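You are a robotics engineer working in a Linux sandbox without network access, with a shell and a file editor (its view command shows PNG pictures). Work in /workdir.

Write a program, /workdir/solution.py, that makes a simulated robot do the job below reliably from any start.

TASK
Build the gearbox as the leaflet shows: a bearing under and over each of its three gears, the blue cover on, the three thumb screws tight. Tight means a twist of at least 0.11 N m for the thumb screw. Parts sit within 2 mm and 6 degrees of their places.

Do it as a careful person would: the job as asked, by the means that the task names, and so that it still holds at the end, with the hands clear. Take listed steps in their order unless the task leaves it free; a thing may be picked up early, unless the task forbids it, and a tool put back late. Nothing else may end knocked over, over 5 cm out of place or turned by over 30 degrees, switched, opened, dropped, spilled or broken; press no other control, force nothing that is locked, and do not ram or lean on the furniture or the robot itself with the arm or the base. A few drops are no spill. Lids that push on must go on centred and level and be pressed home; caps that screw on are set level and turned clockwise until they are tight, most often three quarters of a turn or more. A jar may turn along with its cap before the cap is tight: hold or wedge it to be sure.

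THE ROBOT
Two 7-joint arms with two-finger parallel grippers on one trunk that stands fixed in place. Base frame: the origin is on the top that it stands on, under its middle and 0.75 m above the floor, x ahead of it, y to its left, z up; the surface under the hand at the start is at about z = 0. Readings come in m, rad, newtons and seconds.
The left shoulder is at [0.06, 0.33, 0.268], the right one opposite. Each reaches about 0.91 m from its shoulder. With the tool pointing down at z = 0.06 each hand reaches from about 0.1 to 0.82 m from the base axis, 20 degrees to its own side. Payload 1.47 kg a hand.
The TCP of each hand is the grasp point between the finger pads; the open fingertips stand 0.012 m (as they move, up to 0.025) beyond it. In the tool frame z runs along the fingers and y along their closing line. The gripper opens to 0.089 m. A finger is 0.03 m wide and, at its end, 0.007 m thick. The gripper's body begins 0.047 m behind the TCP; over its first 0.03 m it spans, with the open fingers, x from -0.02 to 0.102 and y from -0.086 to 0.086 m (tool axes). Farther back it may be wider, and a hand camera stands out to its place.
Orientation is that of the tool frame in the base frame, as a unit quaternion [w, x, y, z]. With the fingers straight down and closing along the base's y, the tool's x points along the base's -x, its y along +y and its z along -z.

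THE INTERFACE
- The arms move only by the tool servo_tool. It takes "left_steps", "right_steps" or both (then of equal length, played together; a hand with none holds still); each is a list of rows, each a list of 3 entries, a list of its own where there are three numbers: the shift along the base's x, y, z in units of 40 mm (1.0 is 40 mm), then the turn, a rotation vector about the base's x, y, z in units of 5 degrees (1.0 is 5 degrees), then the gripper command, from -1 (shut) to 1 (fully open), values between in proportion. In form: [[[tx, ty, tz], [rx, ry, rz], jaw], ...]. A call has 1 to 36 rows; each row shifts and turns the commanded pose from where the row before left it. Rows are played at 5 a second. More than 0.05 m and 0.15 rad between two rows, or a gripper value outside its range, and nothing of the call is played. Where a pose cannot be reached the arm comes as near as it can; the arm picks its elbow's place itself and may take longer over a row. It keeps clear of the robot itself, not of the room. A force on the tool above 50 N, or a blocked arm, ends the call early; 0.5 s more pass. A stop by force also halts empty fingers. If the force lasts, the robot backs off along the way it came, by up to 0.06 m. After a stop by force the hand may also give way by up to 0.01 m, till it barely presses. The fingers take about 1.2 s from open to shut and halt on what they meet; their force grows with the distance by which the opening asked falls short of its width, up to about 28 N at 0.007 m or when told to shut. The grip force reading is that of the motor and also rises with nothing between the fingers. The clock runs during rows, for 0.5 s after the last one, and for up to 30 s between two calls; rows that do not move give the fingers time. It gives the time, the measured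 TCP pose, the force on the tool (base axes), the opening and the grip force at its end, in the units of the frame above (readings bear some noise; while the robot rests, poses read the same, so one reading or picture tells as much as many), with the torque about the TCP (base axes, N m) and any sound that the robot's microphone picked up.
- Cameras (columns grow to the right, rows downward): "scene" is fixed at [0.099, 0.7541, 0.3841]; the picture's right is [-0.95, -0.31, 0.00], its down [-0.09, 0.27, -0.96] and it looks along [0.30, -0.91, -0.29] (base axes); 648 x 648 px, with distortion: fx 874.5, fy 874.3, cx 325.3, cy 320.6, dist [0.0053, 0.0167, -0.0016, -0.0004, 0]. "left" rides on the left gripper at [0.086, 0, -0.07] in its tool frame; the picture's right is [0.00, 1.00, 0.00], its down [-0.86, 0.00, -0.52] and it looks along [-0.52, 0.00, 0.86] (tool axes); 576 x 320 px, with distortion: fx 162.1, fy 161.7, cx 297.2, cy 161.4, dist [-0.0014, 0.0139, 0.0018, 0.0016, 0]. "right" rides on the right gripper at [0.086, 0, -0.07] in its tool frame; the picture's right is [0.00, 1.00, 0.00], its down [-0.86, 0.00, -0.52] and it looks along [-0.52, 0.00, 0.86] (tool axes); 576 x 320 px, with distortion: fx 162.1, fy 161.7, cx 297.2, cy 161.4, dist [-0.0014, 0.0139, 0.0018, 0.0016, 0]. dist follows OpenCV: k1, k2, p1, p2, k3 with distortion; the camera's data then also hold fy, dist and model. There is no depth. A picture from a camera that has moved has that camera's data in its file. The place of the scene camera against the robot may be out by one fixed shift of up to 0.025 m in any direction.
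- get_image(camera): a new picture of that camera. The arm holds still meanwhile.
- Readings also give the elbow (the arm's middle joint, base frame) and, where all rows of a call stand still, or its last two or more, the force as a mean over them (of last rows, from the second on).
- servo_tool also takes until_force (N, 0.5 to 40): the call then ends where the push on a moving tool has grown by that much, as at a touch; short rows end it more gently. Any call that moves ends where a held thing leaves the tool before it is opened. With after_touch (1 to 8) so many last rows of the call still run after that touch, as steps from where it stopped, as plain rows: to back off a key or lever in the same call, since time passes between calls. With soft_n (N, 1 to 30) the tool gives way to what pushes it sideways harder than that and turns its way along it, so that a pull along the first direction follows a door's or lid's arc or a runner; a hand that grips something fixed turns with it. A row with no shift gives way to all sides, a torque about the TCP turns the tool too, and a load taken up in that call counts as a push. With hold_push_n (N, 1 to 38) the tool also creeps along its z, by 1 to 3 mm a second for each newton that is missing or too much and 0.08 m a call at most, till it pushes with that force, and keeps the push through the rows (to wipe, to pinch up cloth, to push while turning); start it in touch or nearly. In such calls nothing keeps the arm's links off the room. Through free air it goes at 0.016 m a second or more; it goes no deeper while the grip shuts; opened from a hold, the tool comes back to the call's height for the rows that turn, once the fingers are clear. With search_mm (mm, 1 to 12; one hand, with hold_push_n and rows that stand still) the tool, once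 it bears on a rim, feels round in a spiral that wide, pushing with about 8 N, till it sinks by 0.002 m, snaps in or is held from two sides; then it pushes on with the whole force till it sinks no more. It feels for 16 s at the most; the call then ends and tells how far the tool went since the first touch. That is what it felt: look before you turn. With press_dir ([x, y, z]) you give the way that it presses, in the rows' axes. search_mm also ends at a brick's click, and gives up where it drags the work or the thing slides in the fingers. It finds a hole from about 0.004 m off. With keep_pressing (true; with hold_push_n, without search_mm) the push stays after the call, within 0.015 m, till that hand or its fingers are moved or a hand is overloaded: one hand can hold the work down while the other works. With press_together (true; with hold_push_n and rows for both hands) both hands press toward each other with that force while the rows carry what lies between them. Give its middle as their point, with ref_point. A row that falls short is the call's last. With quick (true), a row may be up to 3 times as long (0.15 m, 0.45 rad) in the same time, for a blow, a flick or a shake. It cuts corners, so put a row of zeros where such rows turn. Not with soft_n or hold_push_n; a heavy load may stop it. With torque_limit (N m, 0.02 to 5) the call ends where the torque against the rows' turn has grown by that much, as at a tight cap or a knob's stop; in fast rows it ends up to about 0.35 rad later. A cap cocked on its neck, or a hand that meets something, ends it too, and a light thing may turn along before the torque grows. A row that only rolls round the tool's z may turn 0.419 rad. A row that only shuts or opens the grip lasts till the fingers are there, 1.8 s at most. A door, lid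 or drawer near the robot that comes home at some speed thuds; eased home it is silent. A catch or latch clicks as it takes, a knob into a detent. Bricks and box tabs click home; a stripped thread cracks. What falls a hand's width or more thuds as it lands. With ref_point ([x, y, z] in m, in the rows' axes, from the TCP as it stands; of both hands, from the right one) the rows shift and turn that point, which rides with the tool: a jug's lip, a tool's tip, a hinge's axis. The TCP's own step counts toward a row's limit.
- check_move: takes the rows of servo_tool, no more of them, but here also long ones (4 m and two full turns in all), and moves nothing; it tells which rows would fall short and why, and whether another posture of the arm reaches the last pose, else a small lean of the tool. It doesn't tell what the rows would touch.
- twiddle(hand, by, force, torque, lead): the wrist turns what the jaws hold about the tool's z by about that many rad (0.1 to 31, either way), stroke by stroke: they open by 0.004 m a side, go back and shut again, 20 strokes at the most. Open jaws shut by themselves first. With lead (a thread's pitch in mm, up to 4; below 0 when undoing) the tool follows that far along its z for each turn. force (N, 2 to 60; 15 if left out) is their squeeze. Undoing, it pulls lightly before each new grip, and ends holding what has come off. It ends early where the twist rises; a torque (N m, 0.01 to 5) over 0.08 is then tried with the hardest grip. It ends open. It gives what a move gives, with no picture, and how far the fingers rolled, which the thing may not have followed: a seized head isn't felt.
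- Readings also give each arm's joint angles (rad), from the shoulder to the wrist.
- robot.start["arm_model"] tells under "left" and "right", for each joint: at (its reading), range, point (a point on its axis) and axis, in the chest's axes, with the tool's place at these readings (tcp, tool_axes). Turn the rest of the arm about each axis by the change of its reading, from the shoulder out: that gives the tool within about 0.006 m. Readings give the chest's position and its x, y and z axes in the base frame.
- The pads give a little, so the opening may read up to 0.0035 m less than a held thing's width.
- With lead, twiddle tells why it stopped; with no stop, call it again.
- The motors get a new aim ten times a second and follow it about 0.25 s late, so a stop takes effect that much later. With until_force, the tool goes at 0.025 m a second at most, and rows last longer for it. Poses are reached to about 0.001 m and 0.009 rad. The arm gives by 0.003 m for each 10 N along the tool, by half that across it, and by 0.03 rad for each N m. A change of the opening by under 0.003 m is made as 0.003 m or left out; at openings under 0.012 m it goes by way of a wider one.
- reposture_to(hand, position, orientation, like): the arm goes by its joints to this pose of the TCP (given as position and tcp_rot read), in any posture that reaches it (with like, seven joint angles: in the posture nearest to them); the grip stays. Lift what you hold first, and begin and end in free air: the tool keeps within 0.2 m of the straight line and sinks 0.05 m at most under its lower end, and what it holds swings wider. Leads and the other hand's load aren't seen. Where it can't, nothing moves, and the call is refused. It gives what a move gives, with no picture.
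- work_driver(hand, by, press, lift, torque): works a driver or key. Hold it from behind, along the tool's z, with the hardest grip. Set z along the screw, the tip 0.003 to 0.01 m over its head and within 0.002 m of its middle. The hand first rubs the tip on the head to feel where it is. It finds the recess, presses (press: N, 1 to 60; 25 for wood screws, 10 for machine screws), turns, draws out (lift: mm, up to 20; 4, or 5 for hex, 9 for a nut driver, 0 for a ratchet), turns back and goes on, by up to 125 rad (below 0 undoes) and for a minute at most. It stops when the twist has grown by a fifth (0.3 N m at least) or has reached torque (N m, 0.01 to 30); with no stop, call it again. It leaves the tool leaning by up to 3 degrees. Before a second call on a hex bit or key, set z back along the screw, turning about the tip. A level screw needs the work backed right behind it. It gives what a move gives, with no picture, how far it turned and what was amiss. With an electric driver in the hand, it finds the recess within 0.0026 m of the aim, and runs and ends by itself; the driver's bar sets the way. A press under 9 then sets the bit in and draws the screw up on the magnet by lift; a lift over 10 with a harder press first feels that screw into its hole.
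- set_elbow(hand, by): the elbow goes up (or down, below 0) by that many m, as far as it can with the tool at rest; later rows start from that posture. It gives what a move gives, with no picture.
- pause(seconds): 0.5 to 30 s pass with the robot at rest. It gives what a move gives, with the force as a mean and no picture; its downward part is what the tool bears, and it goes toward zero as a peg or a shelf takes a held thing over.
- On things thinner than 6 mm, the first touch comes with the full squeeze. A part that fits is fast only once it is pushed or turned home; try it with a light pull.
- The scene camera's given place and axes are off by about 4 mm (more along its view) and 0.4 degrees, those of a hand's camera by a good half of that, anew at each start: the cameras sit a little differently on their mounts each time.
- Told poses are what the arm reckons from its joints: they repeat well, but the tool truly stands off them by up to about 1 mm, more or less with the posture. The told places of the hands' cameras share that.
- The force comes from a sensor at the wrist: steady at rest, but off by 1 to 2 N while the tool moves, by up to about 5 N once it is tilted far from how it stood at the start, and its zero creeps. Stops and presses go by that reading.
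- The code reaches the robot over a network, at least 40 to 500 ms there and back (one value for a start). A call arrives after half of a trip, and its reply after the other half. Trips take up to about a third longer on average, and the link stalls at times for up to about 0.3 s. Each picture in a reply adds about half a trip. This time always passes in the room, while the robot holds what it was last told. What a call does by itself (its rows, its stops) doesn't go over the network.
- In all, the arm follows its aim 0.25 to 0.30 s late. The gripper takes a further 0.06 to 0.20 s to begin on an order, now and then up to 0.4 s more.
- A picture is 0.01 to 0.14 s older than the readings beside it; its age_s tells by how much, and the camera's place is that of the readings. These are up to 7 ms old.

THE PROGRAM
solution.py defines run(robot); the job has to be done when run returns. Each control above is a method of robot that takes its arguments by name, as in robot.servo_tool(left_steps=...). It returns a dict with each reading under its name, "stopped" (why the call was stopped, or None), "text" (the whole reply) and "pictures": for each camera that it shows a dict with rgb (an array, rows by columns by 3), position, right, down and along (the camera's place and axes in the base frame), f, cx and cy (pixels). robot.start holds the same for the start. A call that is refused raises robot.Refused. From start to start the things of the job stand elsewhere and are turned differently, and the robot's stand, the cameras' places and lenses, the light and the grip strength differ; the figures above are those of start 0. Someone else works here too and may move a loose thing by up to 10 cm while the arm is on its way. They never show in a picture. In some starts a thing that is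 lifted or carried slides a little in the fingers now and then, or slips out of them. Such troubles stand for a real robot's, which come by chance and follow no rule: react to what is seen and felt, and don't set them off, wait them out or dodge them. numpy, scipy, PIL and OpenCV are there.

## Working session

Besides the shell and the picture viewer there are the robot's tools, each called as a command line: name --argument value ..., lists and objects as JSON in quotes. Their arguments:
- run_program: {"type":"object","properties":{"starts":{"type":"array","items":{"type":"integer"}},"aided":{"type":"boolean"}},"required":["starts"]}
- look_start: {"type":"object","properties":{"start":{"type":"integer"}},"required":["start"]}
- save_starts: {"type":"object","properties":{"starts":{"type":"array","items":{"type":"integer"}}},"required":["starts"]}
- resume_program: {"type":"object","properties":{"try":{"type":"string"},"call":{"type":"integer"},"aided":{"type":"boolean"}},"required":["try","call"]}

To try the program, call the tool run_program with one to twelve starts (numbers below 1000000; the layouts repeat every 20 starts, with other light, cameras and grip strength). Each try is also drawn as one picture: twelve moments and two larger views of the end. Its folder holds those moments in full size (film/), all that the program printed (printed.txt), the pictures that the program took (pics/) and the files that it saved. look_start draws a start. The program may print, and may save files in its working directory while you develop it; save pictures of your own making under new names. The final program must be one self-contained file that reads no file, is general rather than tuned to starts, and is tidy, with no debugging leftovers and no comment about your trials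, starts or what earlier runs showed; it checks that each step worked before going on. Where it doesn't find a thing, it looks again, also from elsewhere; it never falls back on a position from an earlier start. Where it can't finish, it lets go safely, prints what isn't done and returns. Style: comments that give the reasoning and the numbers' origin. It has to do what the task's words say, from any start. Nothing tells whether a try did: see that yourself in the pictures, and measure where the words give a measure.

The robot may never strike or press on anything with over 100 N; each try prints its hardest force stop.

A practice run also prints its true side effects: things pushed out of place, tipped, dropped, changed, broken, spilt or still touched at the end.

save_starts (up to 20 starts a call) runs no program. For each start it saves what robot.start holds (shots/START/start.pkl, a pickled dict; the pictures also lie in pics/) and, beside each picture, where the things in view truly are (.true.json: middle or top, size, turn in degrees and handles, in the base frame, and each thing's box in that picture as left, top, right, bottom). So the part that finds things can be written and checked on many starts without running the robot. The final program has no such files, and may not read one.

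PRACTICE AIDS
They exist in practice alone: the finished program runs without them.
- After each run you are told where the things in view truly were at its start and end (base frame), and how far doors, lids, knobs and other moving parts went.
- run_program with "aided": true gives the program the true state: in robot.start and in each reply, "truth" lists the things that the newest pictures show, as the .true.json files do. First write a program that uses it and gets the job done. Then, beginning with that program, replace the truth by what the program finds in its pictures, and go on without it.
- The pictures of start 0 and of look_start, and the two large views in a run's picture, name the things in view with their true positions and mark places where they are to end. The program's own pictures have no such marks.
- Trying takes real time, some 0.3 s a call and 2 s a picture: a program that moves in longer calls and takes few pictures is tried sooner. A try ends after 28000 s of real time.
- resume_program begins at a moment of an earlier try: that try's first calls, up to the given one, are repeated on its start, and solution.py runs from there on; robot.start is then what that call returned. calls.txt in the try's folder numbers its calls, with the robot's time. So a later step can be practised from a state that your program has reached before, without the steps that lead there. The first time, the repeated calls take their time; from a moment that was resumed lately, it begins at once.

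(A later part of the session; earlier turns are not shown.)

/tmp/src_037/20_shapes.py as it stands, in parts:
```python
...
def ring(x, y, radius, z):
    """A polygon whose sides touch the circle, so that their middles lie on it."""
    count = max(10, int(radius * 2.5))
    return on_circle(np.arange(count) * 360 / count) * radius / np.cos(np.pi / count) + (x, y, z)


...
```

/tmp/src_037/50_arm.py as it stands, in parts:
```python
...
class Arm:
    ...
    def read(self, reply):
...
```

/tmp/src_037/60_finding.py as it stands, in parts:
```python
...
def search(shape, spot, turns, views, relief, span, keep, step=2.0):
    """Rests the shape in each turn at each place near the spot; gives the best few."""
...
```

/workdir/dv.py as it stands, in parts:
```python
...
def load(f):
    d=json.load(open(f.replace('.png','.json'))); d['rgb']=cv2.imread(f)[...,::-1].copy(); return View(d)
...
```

View /workdir/runs/039_start314/film.png

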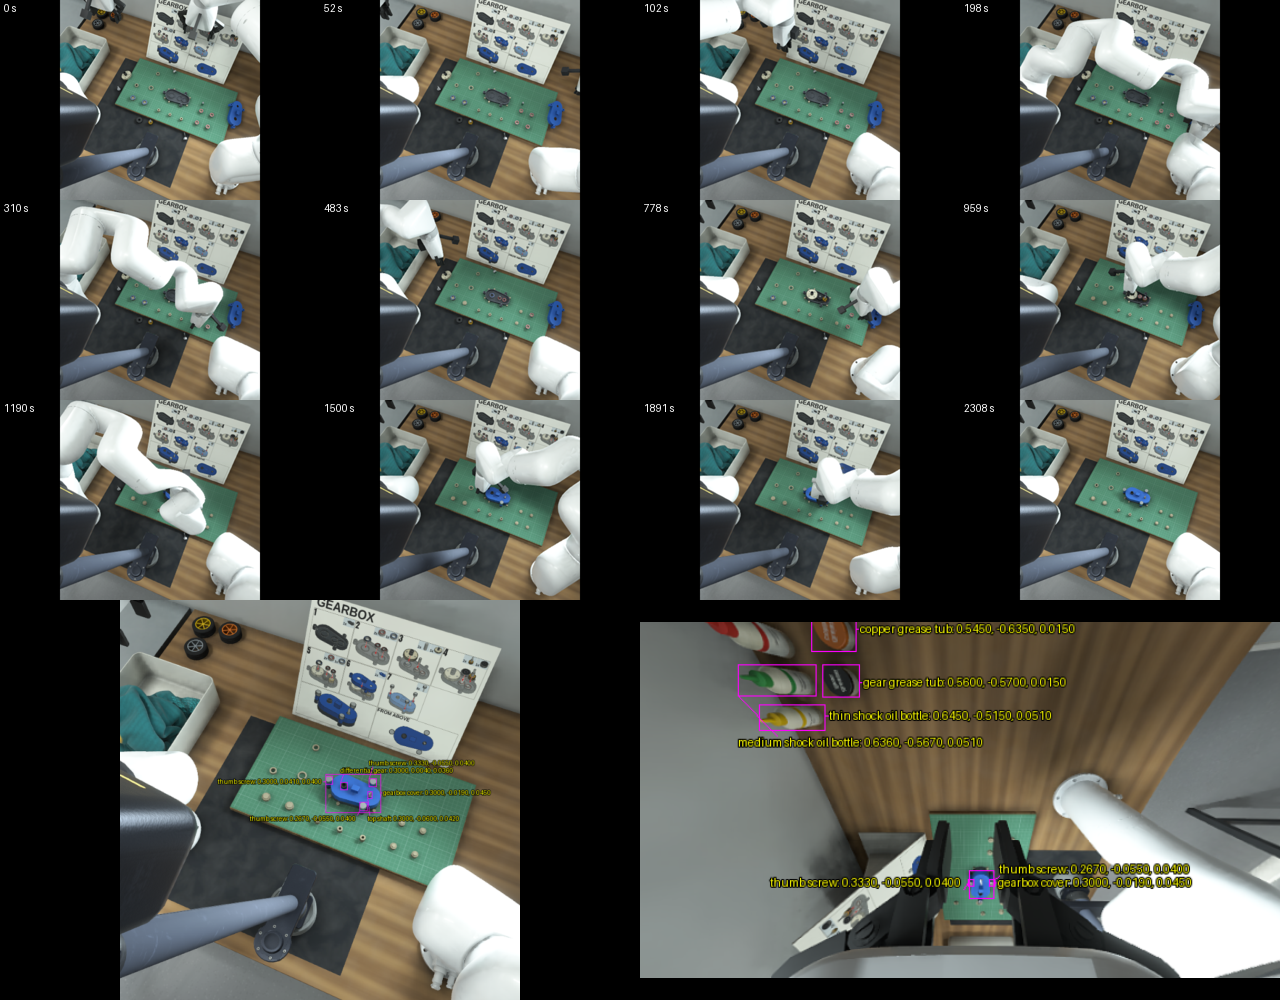

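```bash
cd /workdir; cp solution.py /tmp/final_039.py; cp -r src /tmp/src_039; grep -c reposture runs/039_start314/calls.txt
```

```text
56
```

run_program --starts '[406,407,408,409,410,411,412]' --aided false

```text
start 406: the program ran to its end; ended at 2142 s after 1206 calls; force stops 0; side effects: none; picture: runs/040_start406/film.png
truly, at the start (base frame, m): large bearing middle [0.265, 0.055, 0.028], turned -90.0 degrees; large bearing middle [0.265, 0.115, 0.028], turned -90.0 degrees; small bearing middle [0.265, -0.2, 0.028], turned -90.0 degrees; small bearing middle [0.265, -0.25, 0.028], turned -90.0 degrees; small bearing middle [0.325, -0.2, 0.028], turned -90.0 degrees; small bearing middle [0.325, -0.25, 0.028], turned -90.0 degrees; differential gear middle [0.275, 0.2, 0.02], turned -171.0 degrees; idler shaft middle [0.476, 0.131, 0.028], turned -42.0 degrees; idler gear middle [0.215, 0.102, 0.021], turned 66.0 degrees; top shaft middle [0.193, 0.015, 0.022], turned 95.0 degrees; gearbox cover middle [0.422, -0.239, 0.032], turned -90.0 degrees; thumb screw middle [0.315, 0.068, 0.024], turned -151.0 degrees; thumb screw middle [0.182, -0.17, 0.008], turned 145.0 degrees; thumb screw middle [0.221, -0.109, 0.024], turned 13.0 degrees; lower gearbox half middle [0.35, -0.069, 0.023], turned -90.0 degrees; gearbox leaflet middle [0.621, -0.026, 0.133], turned -92.0 degrees
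truly, at the end (base frame, m): differential gear middle [0.35, -0.046, 0.036], turned 145.0 degrees; top shaft middle [0.35, -0.11, 0.042], turned 110.0 degrees; gearbox cover middle [0.35, -0.068, 0.045], turned -90.0 degrees; thumb screw middle [0.317, -0.105, 0.04], turned 162.0 degrees; thumb screw middle [0.383, -0.104, 0.04], turned 26.0 degrees; thumb screw middle [0.35, -0.008, 0.04], turned 75.0 degrees; gear grease tub middle [0.61, -0.62, 0.015], turned -85.0 degrees
The gearbox is built, and its three screws are tight.

start 407: the program ran to its end; ended at 2204 s after 1148 calls; force stops 0; side effects: none; picture: runs/040_start407/film.png
truly, at the start (base frame, m): large bearing middle [0.265, 0.155, 0.028], turned -90.0 degrees; large bearing middle [0.265, 0.215, 0.028], turned -90.0 degrees; small bearing middle [0.265, -0.1, 0.028], turned -90.0 degrees; small bearing middle [0.265, -0.15, 0.028], turned -90.0 degrees; small bearing middle [0.325, -0.1, 0.028], turned -90.0 degrees; small bearing middle [0.325, -0.15, 0.028], turned -90.0 degrees; differential gear middle [0.212, -0.087, 0.033], turned -8.0 degrees; idler shaft middle [0.197, 0.265, 0.012], turned 54.0 degrees; idler gear middle [0.18, 0.225, 0.005], turned 99.0 degrees; top shaft middle [0.465, 0.247, 0.038], turned -3.0 degrees; gearbox cover middle [0.422, -0.139, 0.032], turned -90.0 degrees; thumb screw middle [0.429, 0.12, 0.024], turned 36.0 degrees; thumb screw middle [0.475, 0.181, 0.024], turned 115.0 degrees; thumb screw middle [0.183, 0.166, 0.008], turned 148.0 degrees; gearbox leaflet middle [0.625, 0.027, 0.133], turned -91.0 degrees; lower gearbox half middle [0.35, 0.031, 0.023], turned -90.0 degrees
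truly, at the end (base frame, m): differential gear middle [0.35, 0.053, 0.036], turned 23.0 degrees; top shaft middle [0.351, -0.01, 0.042], turned -46.0 degrees; gearbox cover middle [0.35, 0.031, 0.045], turned -90.0 degrees; thumb screw middle [0.35, 0.091, 0.04], turned 31.0 degrees; thumb screw middle [0.317, -0.006, 0.04], turned -152.0 degrees; thumb screw middle [0.383, -0.005, 0.04], turned 108.0 degrees; gear grease tub middle [0.61, -0.52, 0.015], turned -85.0 degrees; copper grease tub middle [0.595, -0.585, 0.015], turned -100.0 degrees
The gearbox is built, and its three screws are tight.

start 408: the program ran to its end; ended at 2082 s after 1175 calls; force stops 0; side effects: none; picture: runs/040_start408/film.png
truly, at the start (base frame, m): large bearing middle [0.265, 0.205, 0.028], turned -90.0 degrees; large bearing middle [0.265, 0.265, 0.028], turned -90.0 degrees; small bearing middle [0.265, -0.05, 0.028], turned -90.0 degrees; small bearing middle [0.265, -0.1, 0.028], turned -90.0 degrees; small bearing middle [0.325, -0.05, 0.028], turned -90.0 degrees; small bearing middle [0.325, -0.1, 0.028], turned -90.0 degrees; differential gear middle [0.195, -0.023, 0.02], turned 120.0 degrees; idler shaft middle [0.39, 0.262, 0.028], turned 132.0 degrees; idler gear middle [0.255, 0.35, 0.005], turned 83.0 degrees; top shaft middle [0.418, 0.014, 0.038], turned -116.0 degrees; gearbox cover middle [0.414, -0.127, 0.032], turned 65.0 degrees; thumb screw middle [0.452, 0.003, 0.024], turned 109.0 degrees; thumb screw middle [0.332, 0.33, 0.024], turned 65.0 degrees; thumb screw middle [0.288, 0.141, 0.024], turned -113.0 degrees; lower gearbox half middle [0.35, 0.081, 0.023], turned -90.0 degrees; gearbox leaflet middle [0.611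, 0.03, 0.133], turned -90.0 degrees
truly, at the end (base frame, m): differential gear middle [0.35, 0.103, 0.036], turned 153.0 degrees; top shaft middle [0.351, 0.04, 0.042], turned -115.0 degrees; gearbox cover middle [0.35, 0.081, 0.045], turned -90.0 degrees; thumb screw middle [0.317, 0.045, 0.04], turned 165.0 degrees; thumb screw middle [0.383, 0.045, 0.04], turned 29.0 degrees; thumb screw middle [0.351, 0.141, 0.04], turned -168.0 degrees; gear grease tub middle [0.61, -0.47, 0.015], turned -85.0 degrees; copper grease tub middle [0.595, -0.535, 0.015], turned -100.0 degrees
The gearbox is built, and its three screws are tight.

start 409: the program ran to its end; ended at 1830 s after 1141 calls; force stops 0; side effects: none; picture: runs/040_start409/film.png
truly, at the start (base frame, m): large bearing middle [0.265, 0.105, 0.028], turned -90.0 degrees; large bearing middle [0.265, 0.165, 0.028], turned -90.0 degrees; small bearing middle [0.265, -0.15, 0.028], turned -90.0 degrees; small bearing middle [0.265, -0.2, 0.028], turned -90.0 degrees; small bearing middle [0.325, -0.15, 0.028], turned -90.0 degrees; small bearing middle [0.325, -0.2, 0.028], turned -90.0 degrees; differential gear middle [0.371, 0.261, 0.017], turned 55.0 degrees; idler shaft middle [0.415, 0.141, 0.028], turned -20.0 degrees; idler gear middle [0.416, 0.019, 0.021], turned 177.0 degrees; top shaft middle [0.188, -0.002, 0.022], turned -4.0 degrees; gearbox cover middle [0.422, -0.189, 0.032], turned -90.0 degrees; thumb screw middle [0.437, 0.075, 0.024], turned 1.0 degrees; thumb screw middle [0.211, 0.175, 0.024], turned 93.0 degrees; thumb screw middle [0.361, -0.134, 0.024], turned -28.0 degrees; lower gearbox half middle [0.35, -0.019, 0.023], turned -90.0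 degrees; gearbox parts board middle [0.35, -0.025, 0.015], turned -90.0 degrees
truly, at the end (base frame, m): differential gear middle [0.35, 0.003, 0.036], turned -32.0 degrees; top shaft middle [0.35, -0.061, 0.042], turned 10.0 degrees; gearbox cover middle [0.35, -0.019, 0.045], turned -90.0 degrees; thumb screw middle [0.317, -0.055, 0.04], turned 179.0 degrees; thumb screw middle [0.383, -0.055, 0.04], turned -50.0 degrees; thumb screw middle [0.35, 0.041, 0.04], turned 40.0 degrees; gear grease tub middle [0.61, -0.57, 0.015], turned -85.0 degrees; copper grease tub middle [0.595, -0.635, 0.015], turned -100.0 degrees
Trying again: the differential gear slipped out of the fingers
Trying again: the differential gear slipped out of the fingers
The gearbox is built, and its three screws are tight.

start 410: the program ran to its end; ended at 1811 s after 1072 calls; force stops 0; side effects: none; picture: runs/040_start410/film.png
truly, at the start (base frame, m): large bearing middle [0.265, 0.055, 0.028], turned -90.0 degrees; large bearing middle [0.265, 0.115, 0.028], turned -90.0 degrees; small bearing middle [0.265, -0.2, 0.028], turned -90.0 degrees; small bearing middle [0.265, -0.25, 0.028], turned -90.0 degrees; small bearing middle [0.325, -0.2, 0.028], turned -90.0 degrees; small bearing middle [0.325, -0.25, 0.028], turned -90.0 degrees; differential gear middle [0.171, 0.11, 0.017], turned -105.0 degrees; idler shaft middle [0.369, 0.125, 0.028], turned -105.0 degrees; idler gear middle [0.457, 0.178, 0.021], turned -112.0 degrees; top shaft middle [0.327, 0.212, 0.022], turned 19.0 degrees; gearbox cover middle [0.422, -0.239, 0.032], turned -90.0 degrees; thumb screw middle [0.252, 0.212, 0.008], turned -40.0 degrees; thumb screw middle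 [0.412, -0.102, 0.024], turned -113.0 degrees; thumb screw middle [0.432, 0.02, 0.024], turned -73.0 degrees; lower gearbox half middle [0.35, -0.069, 0.023], turned -90.0 degrees; gearbox parts board middle [0.35, -0.075, 0.015], turned -90.0 degrees
truly, at the end (base frame, m): large bearing middle [0.349, -0.046, 0.04], turned -89.0 degrees; small bearing middle [0.35, -0.11, 0.039], turned -71.0 degrees; small bearing middle [0.35, -0.085, 0.04], turned -60.0 degrees; differential gear middle [0.349, -0.046, 0.036], turned -134.0 degrees; idler shaft middle [0.35, -0.085, 0.031], turned -120.0 degrees; idler gear middle [0.35, -0.086, 0.031], turned -143.0 degrees; top shaft middle [0.35, -0.11, 0.042], turned -10.0 degrees; gearbox cover middle [0.35, -0.068, 0.045], turned -90.0 degrees; thumb screw middle [0.383, -0.104, 0.04], turned 76.0 degrees; thumb screw middle [0.35, -0.008, 0.04], turned 120.0 degrees; thumb screw middle [0.317, -0.104, 0.04], turned -108.0 degrees; gear grease tub middle [0.61, -0.62, 0.015], turned -85.0 degrees
The gearbox is built, and its three screws are tight.

start 411: the program ran to its end; ended at 1899 s after 1208 calls; force stops 0; side effects: none; picture: runs/040_start411/film.png
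truly, at the start (base frame, m): large bearing middle [0.215, 0.105, 0.028], turned -90.0 degrees; large bearing middle [0.215, 0.165, 0.028], turned -90.0 degrees; small bearing middle [0.215, -0.15, 0.028], turned -90.0 degrees; small bearing middle [0.215, -0.2, 0.028], turned -90.0 degrees; small bearing middle [0.275, -0.15, 0.028], turned -90.0 degrees; small bearing middle [0.275, -0.2, 0.028], turned -90.0 degrees; differential gear middle [0.124, 0.16, 0.017], turned -72.0 degrees; idler shaft middle [0.376, 0.027, 0.028], turned -28.0 degrees; idler gear middle [0.377, -0.032, 0.021], turned -22.0 degrees; top shaft middle [0.271, 0.099, 0.038], turned 131.0 degrees; gearbox cover middle [0.372, -0.189, 0.032], turned -90.0 degrees; thumb screw middle [0.17, -0.077, 0.024], turned 29.0 degrees; thumb screw middle [0.273, 0.225, 0.024], turned 151.0 degrees; thumb screw middle [0.333, 0.18, 0.024], turned -116.0 degrees; gearbox leaflet middle [0.582, 0.009, 0.133], turned -90.0 degrees; lower gearbox half middle [0.3, -0.019, 0.023], turned -90.0 degrees
truly, at the end (base frame, m): differential gear middle [0.3, 0.003, 0.036], turned -151.0 degrees; top shaft middle [0.3, -0.06, 0.042], turned 117.0 degrees; gearbox cover middle [0.3, -0.019, 0.045], turned -90.0 degrees; thumb screw middle [0.3, 0.041, 0.04], turned 43.0 degrees; thumb screw middle [0.333, -0.055, 0.04], turned 41.0 degrees; thumb screw middle [0.267, -0.055, 0.04], turned 177.0 degrees; gear grease tub middle [0.56, -0.57, 0.015], turned -85.0 degrees; copper grease tub middle [0.545, -0.635, 0.015], turned -100.0 degrees; thin shock oil bottle middle [0.645, -0.515, 0.051], turned -115.0 degrees; medium shock oil bottle middle [0.636, -0.567, 0.051], turned -90.0 degrees
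The gearbox is built, and its three screws are tight.

start 412: the program ran to its end; ended at 2104 s after 1386 calls; force stops 0; side effects: none; picture: runs/040_start412/film.png
truly, at the start (base frame, m): large bearing middle [0.265, 0.105, 0.028], turned -90.0 degrees; large bearing middle [0.265, 0.165, 0.028], turned -90.0 degrees; small bearing middle [0.265, -0.15, 0.028], turned -90.0 degrees; small bearing middle [0.265, -0.2, 0.028], turned -90.0 degrees; small bearing middle [0.325, -0.15, 0.028], turned -90.0 degrees; small bearing middle [0.325, -0.2, 0.028], turned -90.0 degrees; differential gear middle [0.196, 0.092, 0.02], turned 104.0 degrees; idler shaft middle [0.216, -0.035, 0.028], turned -134.0 degrees; idler gear middle [0.195, 0.206, 0.005], turned -148.0 degrees; top shaft middle [0.454, 0.266, 0.022], turned 39.0 degrees; gearbox cover middle [0.422, -0.189, 0.032], turned -90.0 degrees; thumb screw middle [0.186, -0.123, 0.008], turned -64.0 degrees; thumb screw middle [0.303, 0.134, 0.024], turned -72.0 degrees; thumb screw middle [0.439, 0.2, 0.024], turned 62.0 degrees; gearbox leaflet middle [0.608, -0.019, 0.133], turned -89.0 degrees; lower gearbox half middle [0.35, -0.019, 0.023], turned -90.0 degrees
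truly, at the end (base frame, m): differential gear middle [0.349, 0.004, 0.036], turned 91.0 degrees; top shaft middle [0.35, -0.059, 0.042], turned -6.0 degrees; gearbox cover middle [0.35, -0.018, 0.045], turned -90.0 degrees; thumb screw middle [0.317, -0.054, 0.04], turned 152.0 degrees; thumb screw middle [0.35, 0.042, 0.04], turned -45.0 degrees; thumb screw middle [0.383, -0.054, 0.04], turned 7.0 degrees; gear grease tub middle [0.61, -0.57, 0.015], turned -85.0 degrees; copper grease tub middle [0.595, -0.635, 0.015], turned -100.0 degrees
The gearbox is built, and its three screws are tight.
```

run_program --starts '[413,414,415,416,417,418,419]' --aided false

```text
start 413: the program ran to its end; ended at 2261 s after 1289 calls; force stops 0; side effects: none; picture: runs/041_start413/film.png
truly, at the start (base frame, m): large bearing middle [0.215, 0.105, 0.028], turned -90.0 degrees; large bearing middle [0.215, 0.165, 0.028], turned -90.0 degrees; small bearing middle [0.215, -0.15, 0.028], turned -90.0 degrees; small bearing middle [0.215, -0.2, 0.028], turned -90.0 degrees; small bearing middle [0.275, -0.15, 0.028], turned -90.0 degrees; small bearing middle [0.275, -0.2, 0.028], turned -90.0 degrees; differential gear middle [0.378, 0.222, 0.033], turned 158.0 degrees; idler shaft middle [0.167, 0.059, 0.028], turned 159.0 degrees; idler gear middle [0.27, 0.205, 0.021], turned 7.0 degrees; top shaft middle [0.313, 0.085, 0.038], turned -171.0 degrees; gearbox cover middle [0.372, -0.189, 0.032], turned -90.0 degrees; thumb screw middle [0.11, -0.119, 0.008], turned -50.0 degrees; thumb screw middle [0.319, 0.159, 0.024], turned -65.0 degrees; thumb screw middle [0.28, 0.163, 0.024], turned 159.0 degrees; gearbox leaflet middle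 [0.569, 0.01, 0.133], turned -94.0 degrees; lower gearbox half middle [0.3, -0.019, 0.023], turned -90.0 degrees
truly, at the end (base frame, m): differential gear middle [0.299, 0.004, 0.036], turned 111.0 degrees; top shaft middle [0.299, -0.06, 0.042], turned 174.0 degrees; gearbox cover middle [0.3, -0.018, 0.045], turned -90.0 degrees; thumb screw middle [0.267, -0.054, 0.04], turned 114.0 degrees; thumb screw middle [0.3, 0.042, 0.04], turned -162.0 degrees; thumb screw middle [0.333, -0.054, 0.04], turned 47.0 degrees; gear grease tub middle [0.56, -0.57, 0.015], turned -85.0 degrees; copper grease tub middle [0.545, -0.635, 0.015], turned -100.0 degrees; thin shock oil bottle middle [0.645, -0.515, 0.051], turned -115.0 degrees; medium shock oil bottle middle [0.636, -0.567, 0.051], turned -90.0 degrees
Trying again: the differential gear does not go in
The gearbox is built, and its three screws are tight.

start 414: the program ran to its end; ended at 2080 s after 1227 calls; force stops 0; side effects: none; picture: runs/041_start414/film.png
truly, at the start (base frame, m): large bearing middle [0.215, 0.105, 0.028], turned -90.0 degrees; large bearing middle [0.215, 0.165, 0.028], turned -90.0 degrees; small bearing middle [0.215, -0.15, 0.028], turned -90.0 degrees; small bearing middle [0.215, -0.2, 0.028], turned -90.0 degrees; small bearing middle [0.275, -0.15, 0.028], turned -90.0 degrees; small bearing middle [0.275, -0.2, 0.028], turned -90.0 degrees; differential gear middle [0.319, 0.254, 0.019], turned 104.0 degrees; idler shaft middle [0.312, -0.145, 0.028], turned 38.0 degrees; idler gear middle [0.133, 0.096, 0.005], turned 168.0 degrees; top shaft middle [0.141, 0.043, 0.022], turned -67.0 degrees; gearbox cover middle [0.32, -0.301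, 0.027], turned 6.0 degrees; thumb screw middle [0.143, -0.122, 0.008], turned -61.0 degrees; thumb screw middle [0.238, 0.255, 0.018], turned 108.0 degrees; thumb screw middle [0.433, 0.047, 0.024], turned -34.0 degrees; gearbox leaflet middle [0.559, 0.001, 0.133], turned -90.0 degrees; lower gearbox half middle [0.3, -0.019, 0.023], turned -90.0 degrees
truly, at the end (base frame, m): differential gear middle [0.3, 0.003, 0.036], turned 57.0 degrees; top shaft middle [0.3, -0.06, 0.042], turned -167.0 degrees; gearbox cover middle [0.3, -0.019, 0.045], turned -90.0 degrees; thumb screw middle [0.267, -0.055, 0.04], turned 117.0 degrees; thumb screw middle [0.333, -0.056, 0.04], turned -116.0 degrees; thumb screw middle [0.3, 0.041, 0.04], turned 29.0 degrees; gear grease tub middle [0.56, -0.57, 0.015], turned -85.0 degrees; copper grease tub middle [0.545, -0.635, 0.015], turned -100.0 degrees; thin shock oil bottle middle [0.645, -0.515, 0.051], turned -115.0 degrees; medium shock oil bottle middle [0.636, -0.567, 0.051], turned -90.0 degrees
The gearbox is built, and its three screws are tight.

start 415: the program ran to its end; ended at 2266 s after 1184 calls; force stops 0; side effects: none; picture: runs/041_start415/film.png
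truly, at the start (base frame, m): large bearing middle [0.215, 0.105, 0.028], turned -90.0 degrees; large bearing middle [0.215, 0.165, 0.028], turned -90.0 degrees; small bearing middle [0.215, -0.15, 0.028], turned -90.0 degrees; small bearing middle [0.215, -0.2, 0.028], turned -90.0 degrees; small bearing middle [0.275, -0.15, 0.028], turned -90.0 degrees; small bearing middle [0.275, -0.2, 0.028], turned -90.0 degrees; differential gear middle [0.336, 0.266, 0.017], turned -33.0 degrees; idler shaft middle [0.183, 0.091, 0.028], turned 30.0 degrees; idler gear middle [0.142, -0.017, 0.005], turned -104.0 degrees; top shaft middle [0.173, -0.068, 0.038], turned -177.0 degrees; gearbox cover middle [0.372, -0.189, 0.032], turned -90.0 degrees; thumb screw middle [0.397, 0.209, 0.024], turned 120.0 degrees; thumb screw middle [0.146, 0.094, 0.008], turned -13.0 degrees; thumb screw middle [0.13, -0.114, 0.008], turned -132.0 degrees; gearbox leaflet middle [0.57, -0.042, 0.133], turned -87.0 degrees; lower gearbox half middle [0.3, -0.019, 0.023], turned -90.0 degrees
truly, at the end (base frame, m): differential gear middle [0.3, 0.003, 0.036], turned -77.0 degrees; top shaft middle [0.3, -0.06, 0.042], turned -162.0 degrees; gearbox cover middle [0.3, -0.018, 0.045], turned -90.0 degrees; thumb screw middle [0.333, -0.055, 0.04], turned 8.0 degrees; thumb screw middle [0.267, -0.054, 0.04], turned 53.0 degrees; thumb screw middle [0.301, 0.042, 0.04], turned 83.0 degrees; gear grease tub middle [0.56, -0.57, 0.015], turned -85.0 degrees; copper grease tub middle [0.545, -0.635, 0.015], turned -100.0 degrees; thin shock oil bottle middle [0.645, -0.515, 0.051], turned -115.0 degrees; medium shock oil bottle middle [0.636, -0.567, 0.051], turned -90.0 degrees
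The gearbox is built, and its three screws are tight.

start 416: the program ran to its end; ended at 2122 s after 1280 calls; force stops 0; side effects: none; picture: runs/041_start416/film.png
truly, at the start (base frame, m): large bearing middle [0.265, 0.155, 0.028], turned -90.0 degrees; large bearing middle [0.265, 0.215, 0.028], turned -90.0 degrees; small bearing middle [0.265, -0.1, 0.028], turned -90.0 degrees; small bearing middle [0.265, -0.15, 0.028], turned -90.0 degrees; small bearing middle [0.325, -0.1, 0.028], turned -90.0 degrees; small bearing middle [0.325, -0.15, 0.028], turned -90.0 degrees; differential gear middle [0.195, 0.028, 0.02], turned -10.0 degrees; idler shaft middle [0.318, 0.147, 0.028], turned 143.0 degrees; idler gear middle [0.427, 0.281, 0.021], turned -14.0 degrees; top shaft middle [0.275, 0.036, 0.038], turned -10.0 degrees; gearbox cover middle [0.422, -0.139, 0.032], turned -90.0 degrees; thumb screw middle [0.195, 0.24, 0.008], turned -13.0 degrees; thumb screw middle [0.476, 0.155, 0.024], turned 3.0 degrees; thumb screw middle [0.163, 0.134, 0.008], turned 142.0 degrees; lower gearbox half middle [0.35, 0.031, 0.023], turned -90.0 degrees; gearbox parts board middle [0.35, 0.025, 0.015], turned -90.0 degrees
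truly, at the end (base frame, m): differential gear middle [0.35, 0.052, 0.036], turned -37.0 degrees; top shaft middle [0.35, -0.011, 0.042], turned -26.0 degrees; gearbox cover middle [0.35, 0.03, 0.045], turned -90.0 degrees; thumb screw middle [0.383, -0.006, 0.04], turned 111.0 degrees; thumb screw middle [0.35, 0.09, 0.04], turned 81.0 degrees; thumb screw middle [0.317, -0.006, 0.04], turned 166.0 degrees; gear grease tub middle [0.61, -0.52, 0.015], turned -85.0 degrees; copper grease tub middle [0.595, -0.585, 0.015], turned -100.0 degrees
Trying again: the cover slipped out of the fingers
The gearbox is built, and its three screws are tight.

start 417: the program ran to its end; ended at 2115 s after 1299 calls; force stops 0; side effects: none; picture: runs/041_start417/film.png
truly, at the start (base frame, m): large bearing middle [0.215, 0.105, 0.028], turned -90.0 degrees; large bearing middle [0.215, 0.165, 0.028], turned -90.0 degrees; small bearing middle [0.215, -0.15, 0.028], turned -90.0 degrees; small bearing middle [0.215, -0.2, 0.028], turned -90.0 degrees; small bearing middle [0.275, -0.15, 0.028], turned -90.0 degrees; small bearing middle [0.275, -0.2, 0.028], turned -90.0 degrees; differential gear middle [0.166, -0.006, 0.033], turned 127.0 degrees; idler shaft middle [0.144, 0.143, 0.012], turned 132.0 degrees; idler gear middle [0.396, 0.138, 0.021], turned 159.0 degrees; top shaft middle [0.235, 0.054, 0.038], turned 88.0 degrees; gearbox cover middle [0.372, -0.189, 0.032], turned -90.0 degrees; thumb screw middle [0.261, 0.225, 0.024], turned -30.0 degrees; thumb screw middle [0.246, 0.271, 0.008], turned 173.0 degrees; thumb screw middle [0.153, 0.081, 0.024], turned 126.0 degrees; gearbox leaflet middle [0.558, -0.05, 0.133],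 turned -89.0 degrees; lower gearbox half middle [0.3, -0.019, 0.023], turned -90.0 degrees
truly, at the end (base frame, m): differential gear middle [0.3, 0.003, 0.036], turned 127.0 degrees; top shaft middle [0.3, -0.061, 0.042], turned 83.0 degrees; gearbox cover middle [0.3, -0.019, 0.045], turned -90.0 degrees; thumb screw middle [0.267, -0.056, 0.04], turned 30.0 degrees; thumb screw middle [0.333, -0.056, 0.04], turned 20.0 degrees; thumb screw middle [0.3, 0.04, 0.04], turned -173.0 degrees; gear grease tub middle [0.56, -0.57, 0.015], turned -85.0 degrees; copper grease tub middle [0.545, -0.635, 0.015], turned -100.0 degrees; thin shock oil bottle middle [0.645, -0.515, 0.051], turned -115.0 degrees; medium shock oil bottle middle [0.636, -0.567, 0.051], turned -90.0 degrees
Trying again: the cover slipped out of the fingers
The gearbox is built, and its three screws are tight.

start 418: the program ran to its end; ended at 2240 s after 1356 calls; force stops 0; side effects: none; picture: runs/041_start418/film.png
truly, at the start (base frame, m): large bearing middle [0.265, 0.155, 0.028], turned -90.0 degrees; large bearing middle [0.265, 0.215, 0.028], turned -90.0 degrees; small bearing middle [0.265, -0.1, 0.028], turned -90.0 degrees; small bearing middle [0.265, -0.15, 0.028], turned -90.0 degrees; small bearing middle [0.325, -0.1, 0.028], turned -90.0 degrees; small bearing middle [0.325, -0.15, 0.028], turned -90.0 degrees; differential gear middle [0.195, 0.029, 0.02], turned 175.0 degrees; idler shaft middle [0.169, -0.049, 0.012], turned -131.0 degrees; idler gear middle [0.199, 0.225, 0.013], turned 140.0 degrees; top shaft middle [0.416, -0.015, 0.038], turned -146.0 degrees; gearbox cover middle [0.412, -0.142, 0.032], turned 89.0 degrees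; thumb screw middle [0.407, 0.149, 0.024], turned 169.0 degrees; thumb screw middle [0.385, 0.292, 0.015], turned 79.0 degrees; thumb screw middle [0.315, 0.181, 0.024], turned -89.0 degrees; lower gearbox half middle [0.35, 0.031, 0.023], turned -90.0 degrees; gearbox parts board middle [0.35, 0.025, 0.015], turned -90.0 degrees
truly, at the end (base frame, m): differential gear middle [0.349, 0.053, 0.036], turned 144.0 degrees; top shaft middle [0.35, -0.011, 0.042], turned -144.0 degrees; gearbox cover middle [0.35, 0.031, 0.045], turned -90.0 degrees; thumb screw middle [0.35, 0.091, 0.04], turned -157.0 degrees; thumb screw middle [0.383, -0.005, 0.04], turned 40.0 degrees; thumb screw middle [0.317, -0.005, 0.04], turned -74.0 degrees; gear grease tub middle [0.61, -0.52, 0.015], turned -85.0 degrees; copper grease tub middle [0.595, -0.585, 0.015], turned -100.0 degrees
Trying again: the fingers did not close on the thumb screw as they should
Trying again: the fingers did not close on the thumb screw as they should
The gearbox is built, and its three screws are tight.

start 419: the program ran to its end; ended at 2262 s after 1430 calls; force stops 0; side effects: none; picture: runs/041_start419/film.png
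truly, at the start (base frame, m): large bearing middle [0.265, 0.055, 0.028], turned -90.0 degrees; large bearing middle [0.265, 0.115, 0.028], turned -90.0 degrees; small bearing middle [0.265, -0.2, 0.028], turned -90.0 degrees; small bearing middle [0.265, -0.25, 0.028], turned -90.0 degrees; small bearing middle [0.325, -0.2, 0.028], turned -90.0 degrees; small bearing middle [0.325, -0.25, 0.028], turned -90.0 degrees; differential gear middle [0.347, 0.22, 0.017], turned 43.0 degrees; idler shaft middle [0.216, -0.005, 0.028], turned -101.0 degrees; idler gear middle [0.239, 0.178, 0.021], turned -176.0 degrees; top shaft middle [0.225, -0.165, 0.038], turned -173.0 degrees; gearbox cover middle [0.422, -0.239, 0.032], turned -90.0 degrees; thumb screw middle [0.202, 0.089, 0.024], turned 84.0 degrees; thumb screw middle [0.325, 0.023, 0.024], turned 129.0 degrees; thumb screw middle [0.384, 0.034, 0.024], turned 12.0 degrees; lower gearbox half middle [0.35, -0.069, 0.023], turned -90.0 degrees; gearbox parts board middle [0.35, -0.075, 0.015], turned -90.0 degrees
truly, at the end (base frame, m): large bearing middle [0.35, -0.047, 0.04], turned -74.0 degrees; small bearing middle [0.35, -0.11, 0.039], turned -75.0 degrees; small bearing middle [0.351, -0.086, 0.04], turned -60.0 degrees; differential gear middle [0.35, -0.047, 0.036], turned 16.0 degrees; idler shaft middle [0.351, -0.086, 0.031], turned -77.0 degrees; idler gear middle [0.351, -0.086, 0.031], turned 155.0 degrees; top shaft middle [0.35, -0.11, 0.042], turned -159.0 degrees; gearbox cover middle [0.35, -0.069, 0.045], turned -90.0 degrees; thumb screw middle [0.383, -0.105, 0.04], turned 46.0 degrees; thumb screw middle [0.35, -0.009, 0.04], turned 120.0 degrees; thumb screw middle [0.317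, -0.105, 0.04], turned 133.0 degrees; gear grease tub middle [0.61, -0.62, 0.015], turned -85.0 degrees
Trying again: the large bearing slipped out of the fingers
The gearbox is built, and its three screws are tight.
```

```bash
cd /workdir; cat runs/041_start416/pics/$(ls runs/041_start416/pics | grep json | sed -n 20p); cat > /tmp/open_mosaic.py <<'E'
import sys, glob, json, os, re, numpy as np, cv2
C={0:(.35,-.069),1:(.35,.081),2:(.35,-.069),3:(.35,-.069),4:(.35,-.069),5:(.35,.081),6:(.35,-.069),7:(.35,.031),8:(.35,.081),9:(.35,-.019),10:(.35,-.069),11:(.3,-.019),12:(.35,-.019),13:(.3,-.019),14:(.3,-.019),15:(.3,-.019),16:(.35,.031),17:(.3,-.019),18:(.35,.031),19:(.35,-.069)}
tiles=[]
for d in sys.argv[2:]:
    n=int(re.search(r'start(\d+)',d).group(1)); c=np.array([*C[n%20],.04]); c[1]-=.008
    best=None
    for j in sorted(glob.glob(d+'/pics/*.json'),key=lambda s:int(os.path.basename(s).split('_')[0])):
        if 'scene' in j or 'true' in j: continue
        m=json.load(open(j)); m=m.get('camera',m) if isinstance(m.get('camera',None),dict) else m
        p=c-np.array(m['position']); z=p@np.array(m['along'])
        if z<.05 or np.linalg.norm(p)>.21: continue
        u=m['cx']+m['f']*(p@np.array(m['right']))/z; v=m['cy']+m['f']*(p@np.array(m['down']))/z
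        if not(150<u<430 and 50<v<250): continue
        im=cv2.imread(j[:-5]+'.png'); r=int(m['f']*.07/z)
        crop=cv2.getRectSubPix(im,(2*r,2*r),(u,v)).astype(int)
        blue=((crop[...,0]>crop[...,2]+50)&(crop[...,0]>crop[...,1]+25)).mean()
        if blue<.01: best=(j,crop.astype(np.uint8))
    t=cv2.resize(best[1],(300,300),interpolation=cv2.INTER_CUBIC)
    cv2.putText(t,'%d %s'%(n,os.path.basename(best[0])[:-5]),(4,16),0,.55,(0,255,255),2); tiles.append(t)
while len(tiles)%5: tiles.append(np.zeros_like(tiles[0]))
cv2.imwrite(sys.argv[1],np.vstack([np.hstack(tiles[i:i+5]) for i in range(0,len(tiles),5)]))
E
python3 /tmp/open_mosaic.py view/open_4xx.png runs/039_start40* runs/040_* runs/041_*
```

```text
{"position": [0.2337, 0.1368, 0.1504], "right": [0.0463, -0.9989, 0.0047], "down": [-0.8581, -0.0373, 0.5122], "along": [-0.5115, -0.0278, -0.8589], "f": 162.1, "cx": 297.2, "cy": 161.4, "fy": 161.7, "dist": [-0.0014, 0.0139, 0.0018, 0.0016, 0], "model": "radial", "age_s": 0.04}
```

View /workdir/view/open_4xx.png

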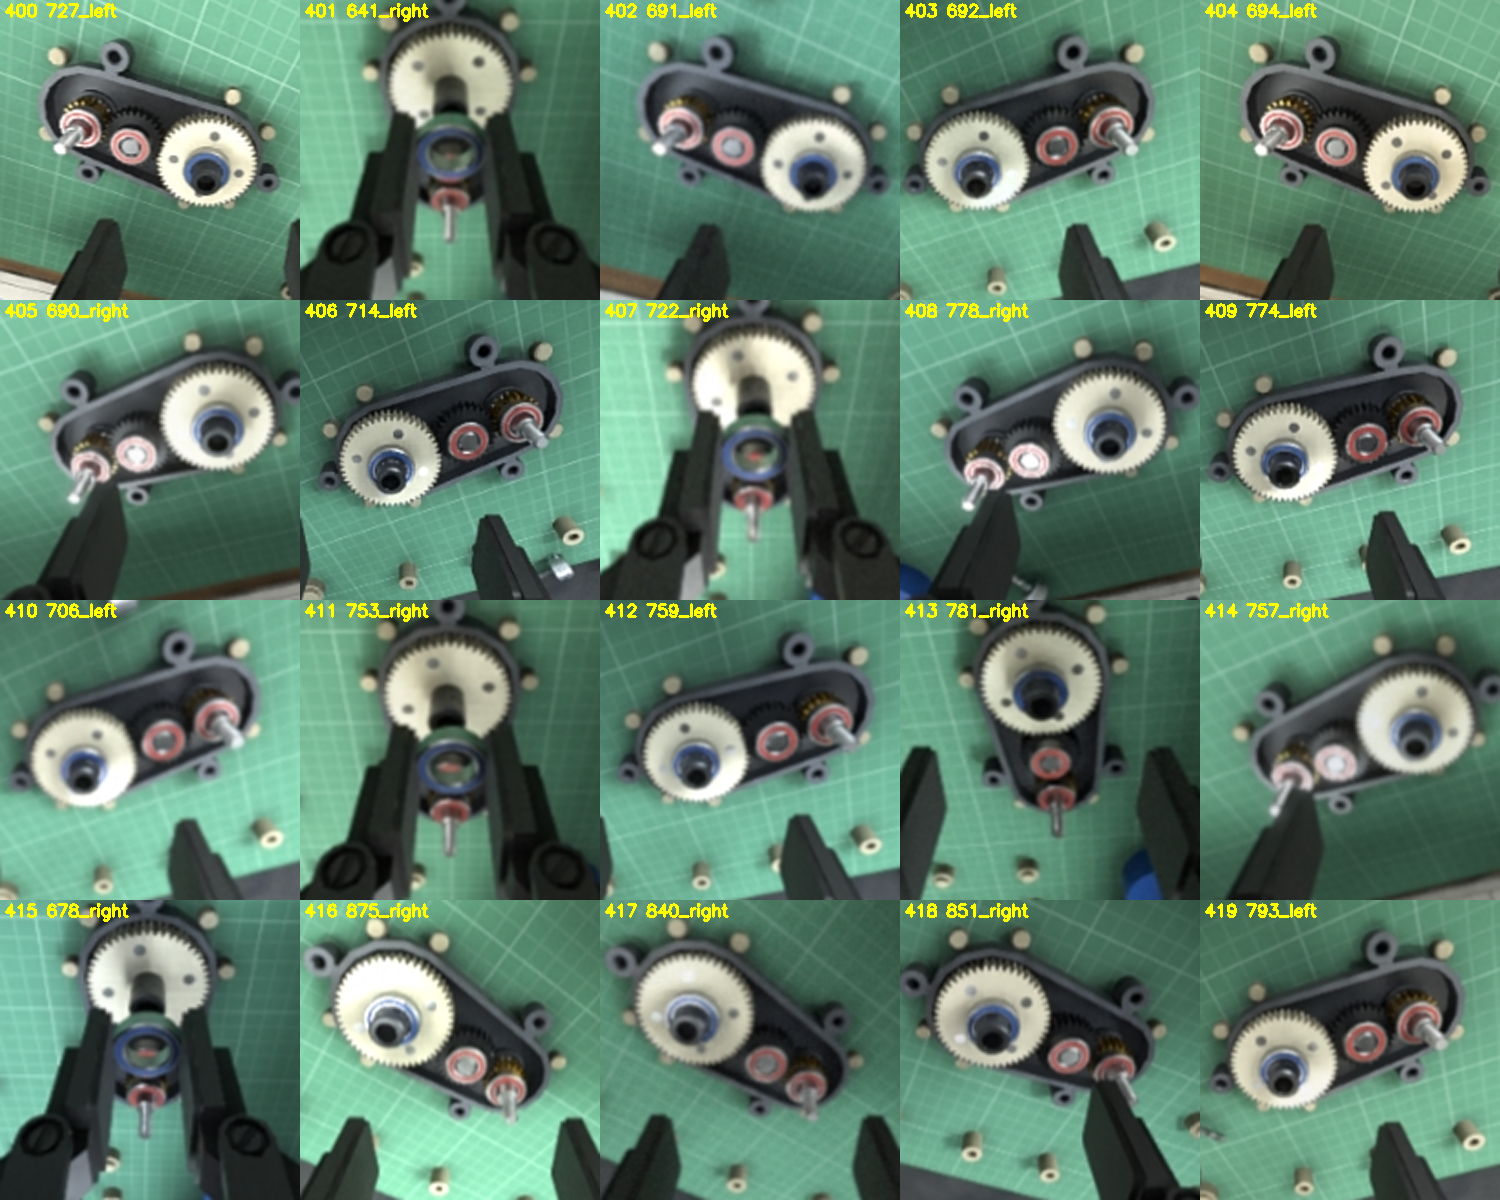

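```bash
cd /workdir; sed -e 's/blue<.01/blue<.08/' /tmp/open_mosaic.py > /tmp/open2.py; python3 /tmp/open2.py view/open_4xx_b.png runs/039_start401 runs/040_start407 runs/040_start411 runs/041_start415 runs/039_start314
# lower bearings: the last picture of the housing in which the white gear is not yet there
python3 - <<'E'
s=open('/tmp/open_mosaic.py').read()
s=s.replace("if blue<.01: best=(j,crop.astype(np.uint8))","""g=np.array([*C[n%20],.036]); g[1]+=.022; ring=g+.019*np.array([[np.cos(a),np.sin(a),0] for a in np.arange(0,6.28,.3)])-m['position']
        zz=ring@m['along']; uu=(m['cx']+m['f']*(ring@m['right'])/zz).astype(int).clip(0,575); vv=(m['cy']+m['f']*(ring@m['down'])/zz).astype(int).clip(0,319)
        white=(im[vv,uu,2]>140).mean()
        if white>.5 and best and int(os.path.basename(j).split('_')[0])>300: break
        cream=((crop[...,2]>160)&(crop[...,1]>150)&(crop[...,2]>=crop[...,1]-8)).mean()
        if cream<.03 and blue<.08: best=(j,crop.astype(np.uint8))""")
open('/tmp/open3.py','w').write(s)
E
python3 /tmp/open3.py view/lower_4xx.png runs/039_start40* runs/040_* runs/041_*
```

```text
(no output)
```

View /workdir/view/open_4xx_b.png

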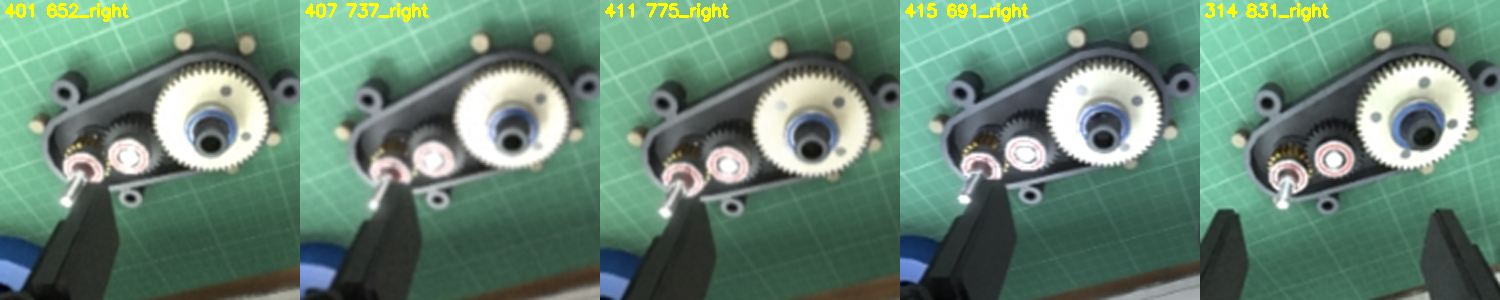

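View /workdir/view/lower_4xx.png

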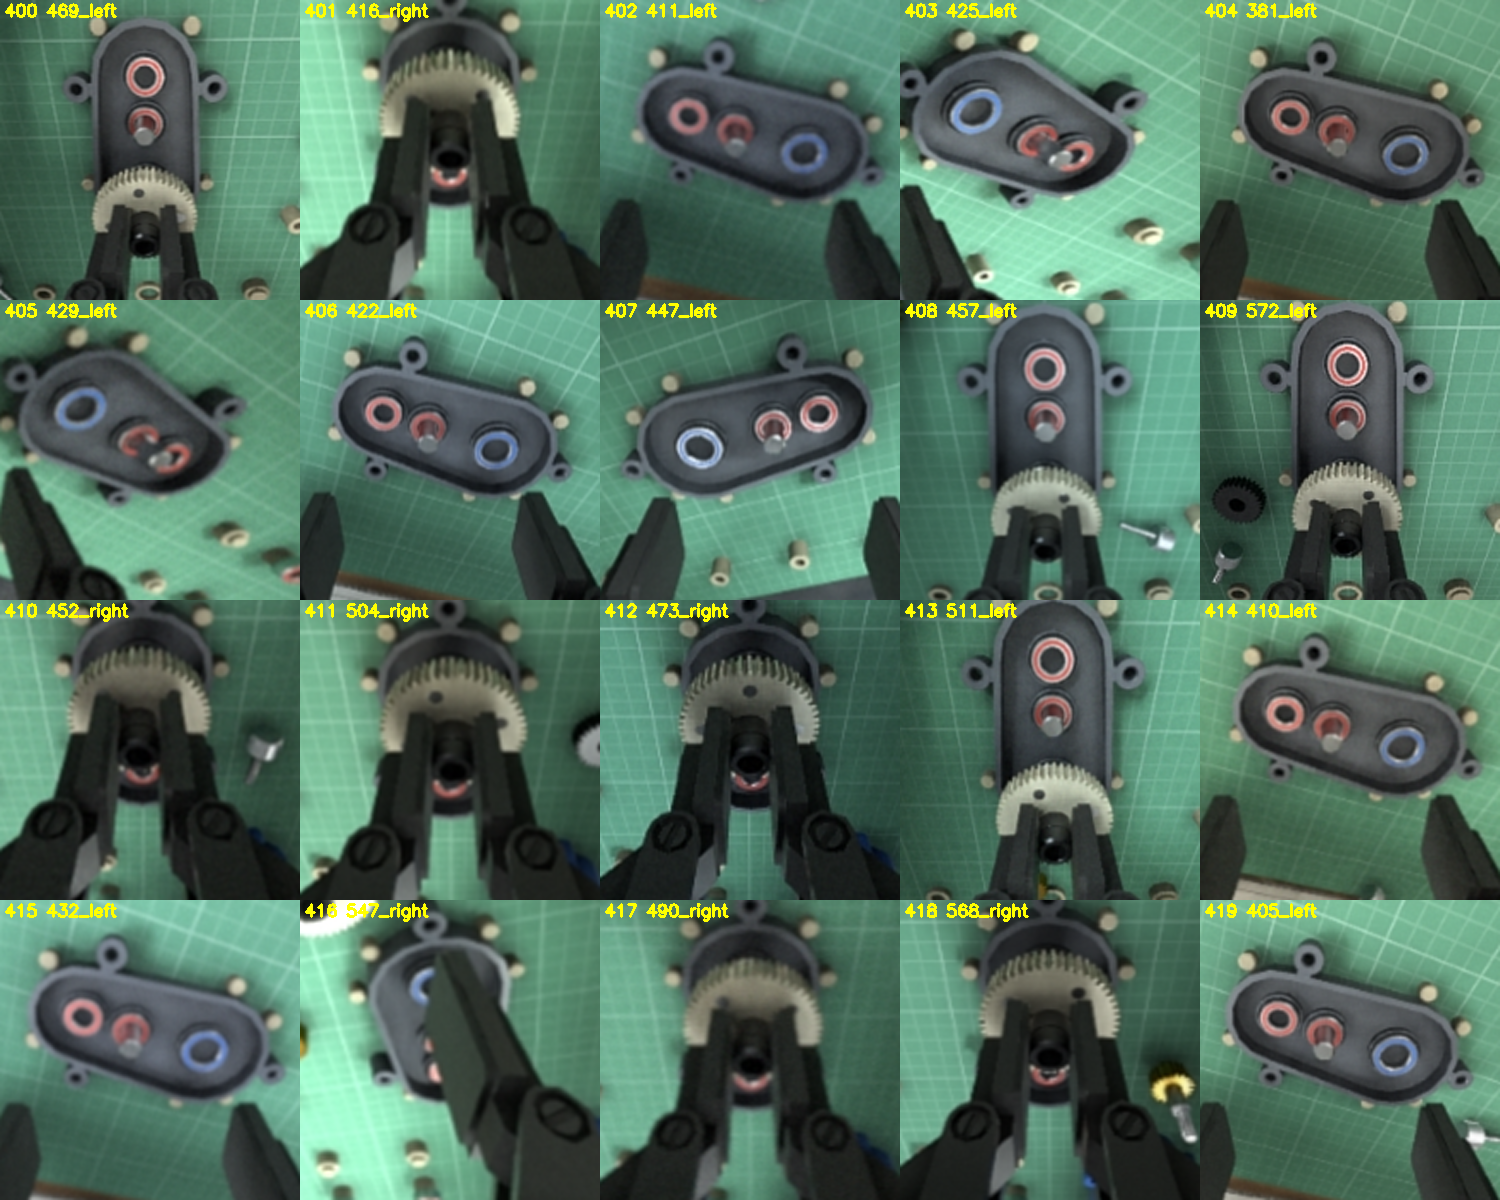

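```bash
cd /workdir; python3 - <<'E'
s=open('/tmp/open3.py').read()
s=s.replace("if cream<.03 and blue<.08: best=","""cam=np.array(m['right']); slanted=abs(cam[0])<.9
        if cream<.03 and blue<.08 and slanted and np.linalg.norm(p)<.18 and 230<u<370: best=""")
open('/tmp/open4.py','w').write(s)
E
python3 /tmp/open4.py view/lower_4xx_b.png runs/039_start40[01] runs/040_start40[89] runs/040_start41[012] runs/041_start41[3678] runs/039_start314
for d in runs/039_* runs/04[01]_*; do echo $d $(grep -c -i "thud" $d/calls.txt) $(grep -c -i "crack" $d/calls.txt); done | column -c 160; head -3 runs/041_start416/calls.txt | cut -c1-200
```

```text
1 7.9 s servo_tool
2 8.8 s servo_tool
3 14.7 s servo_toolbash: column: command not found
```

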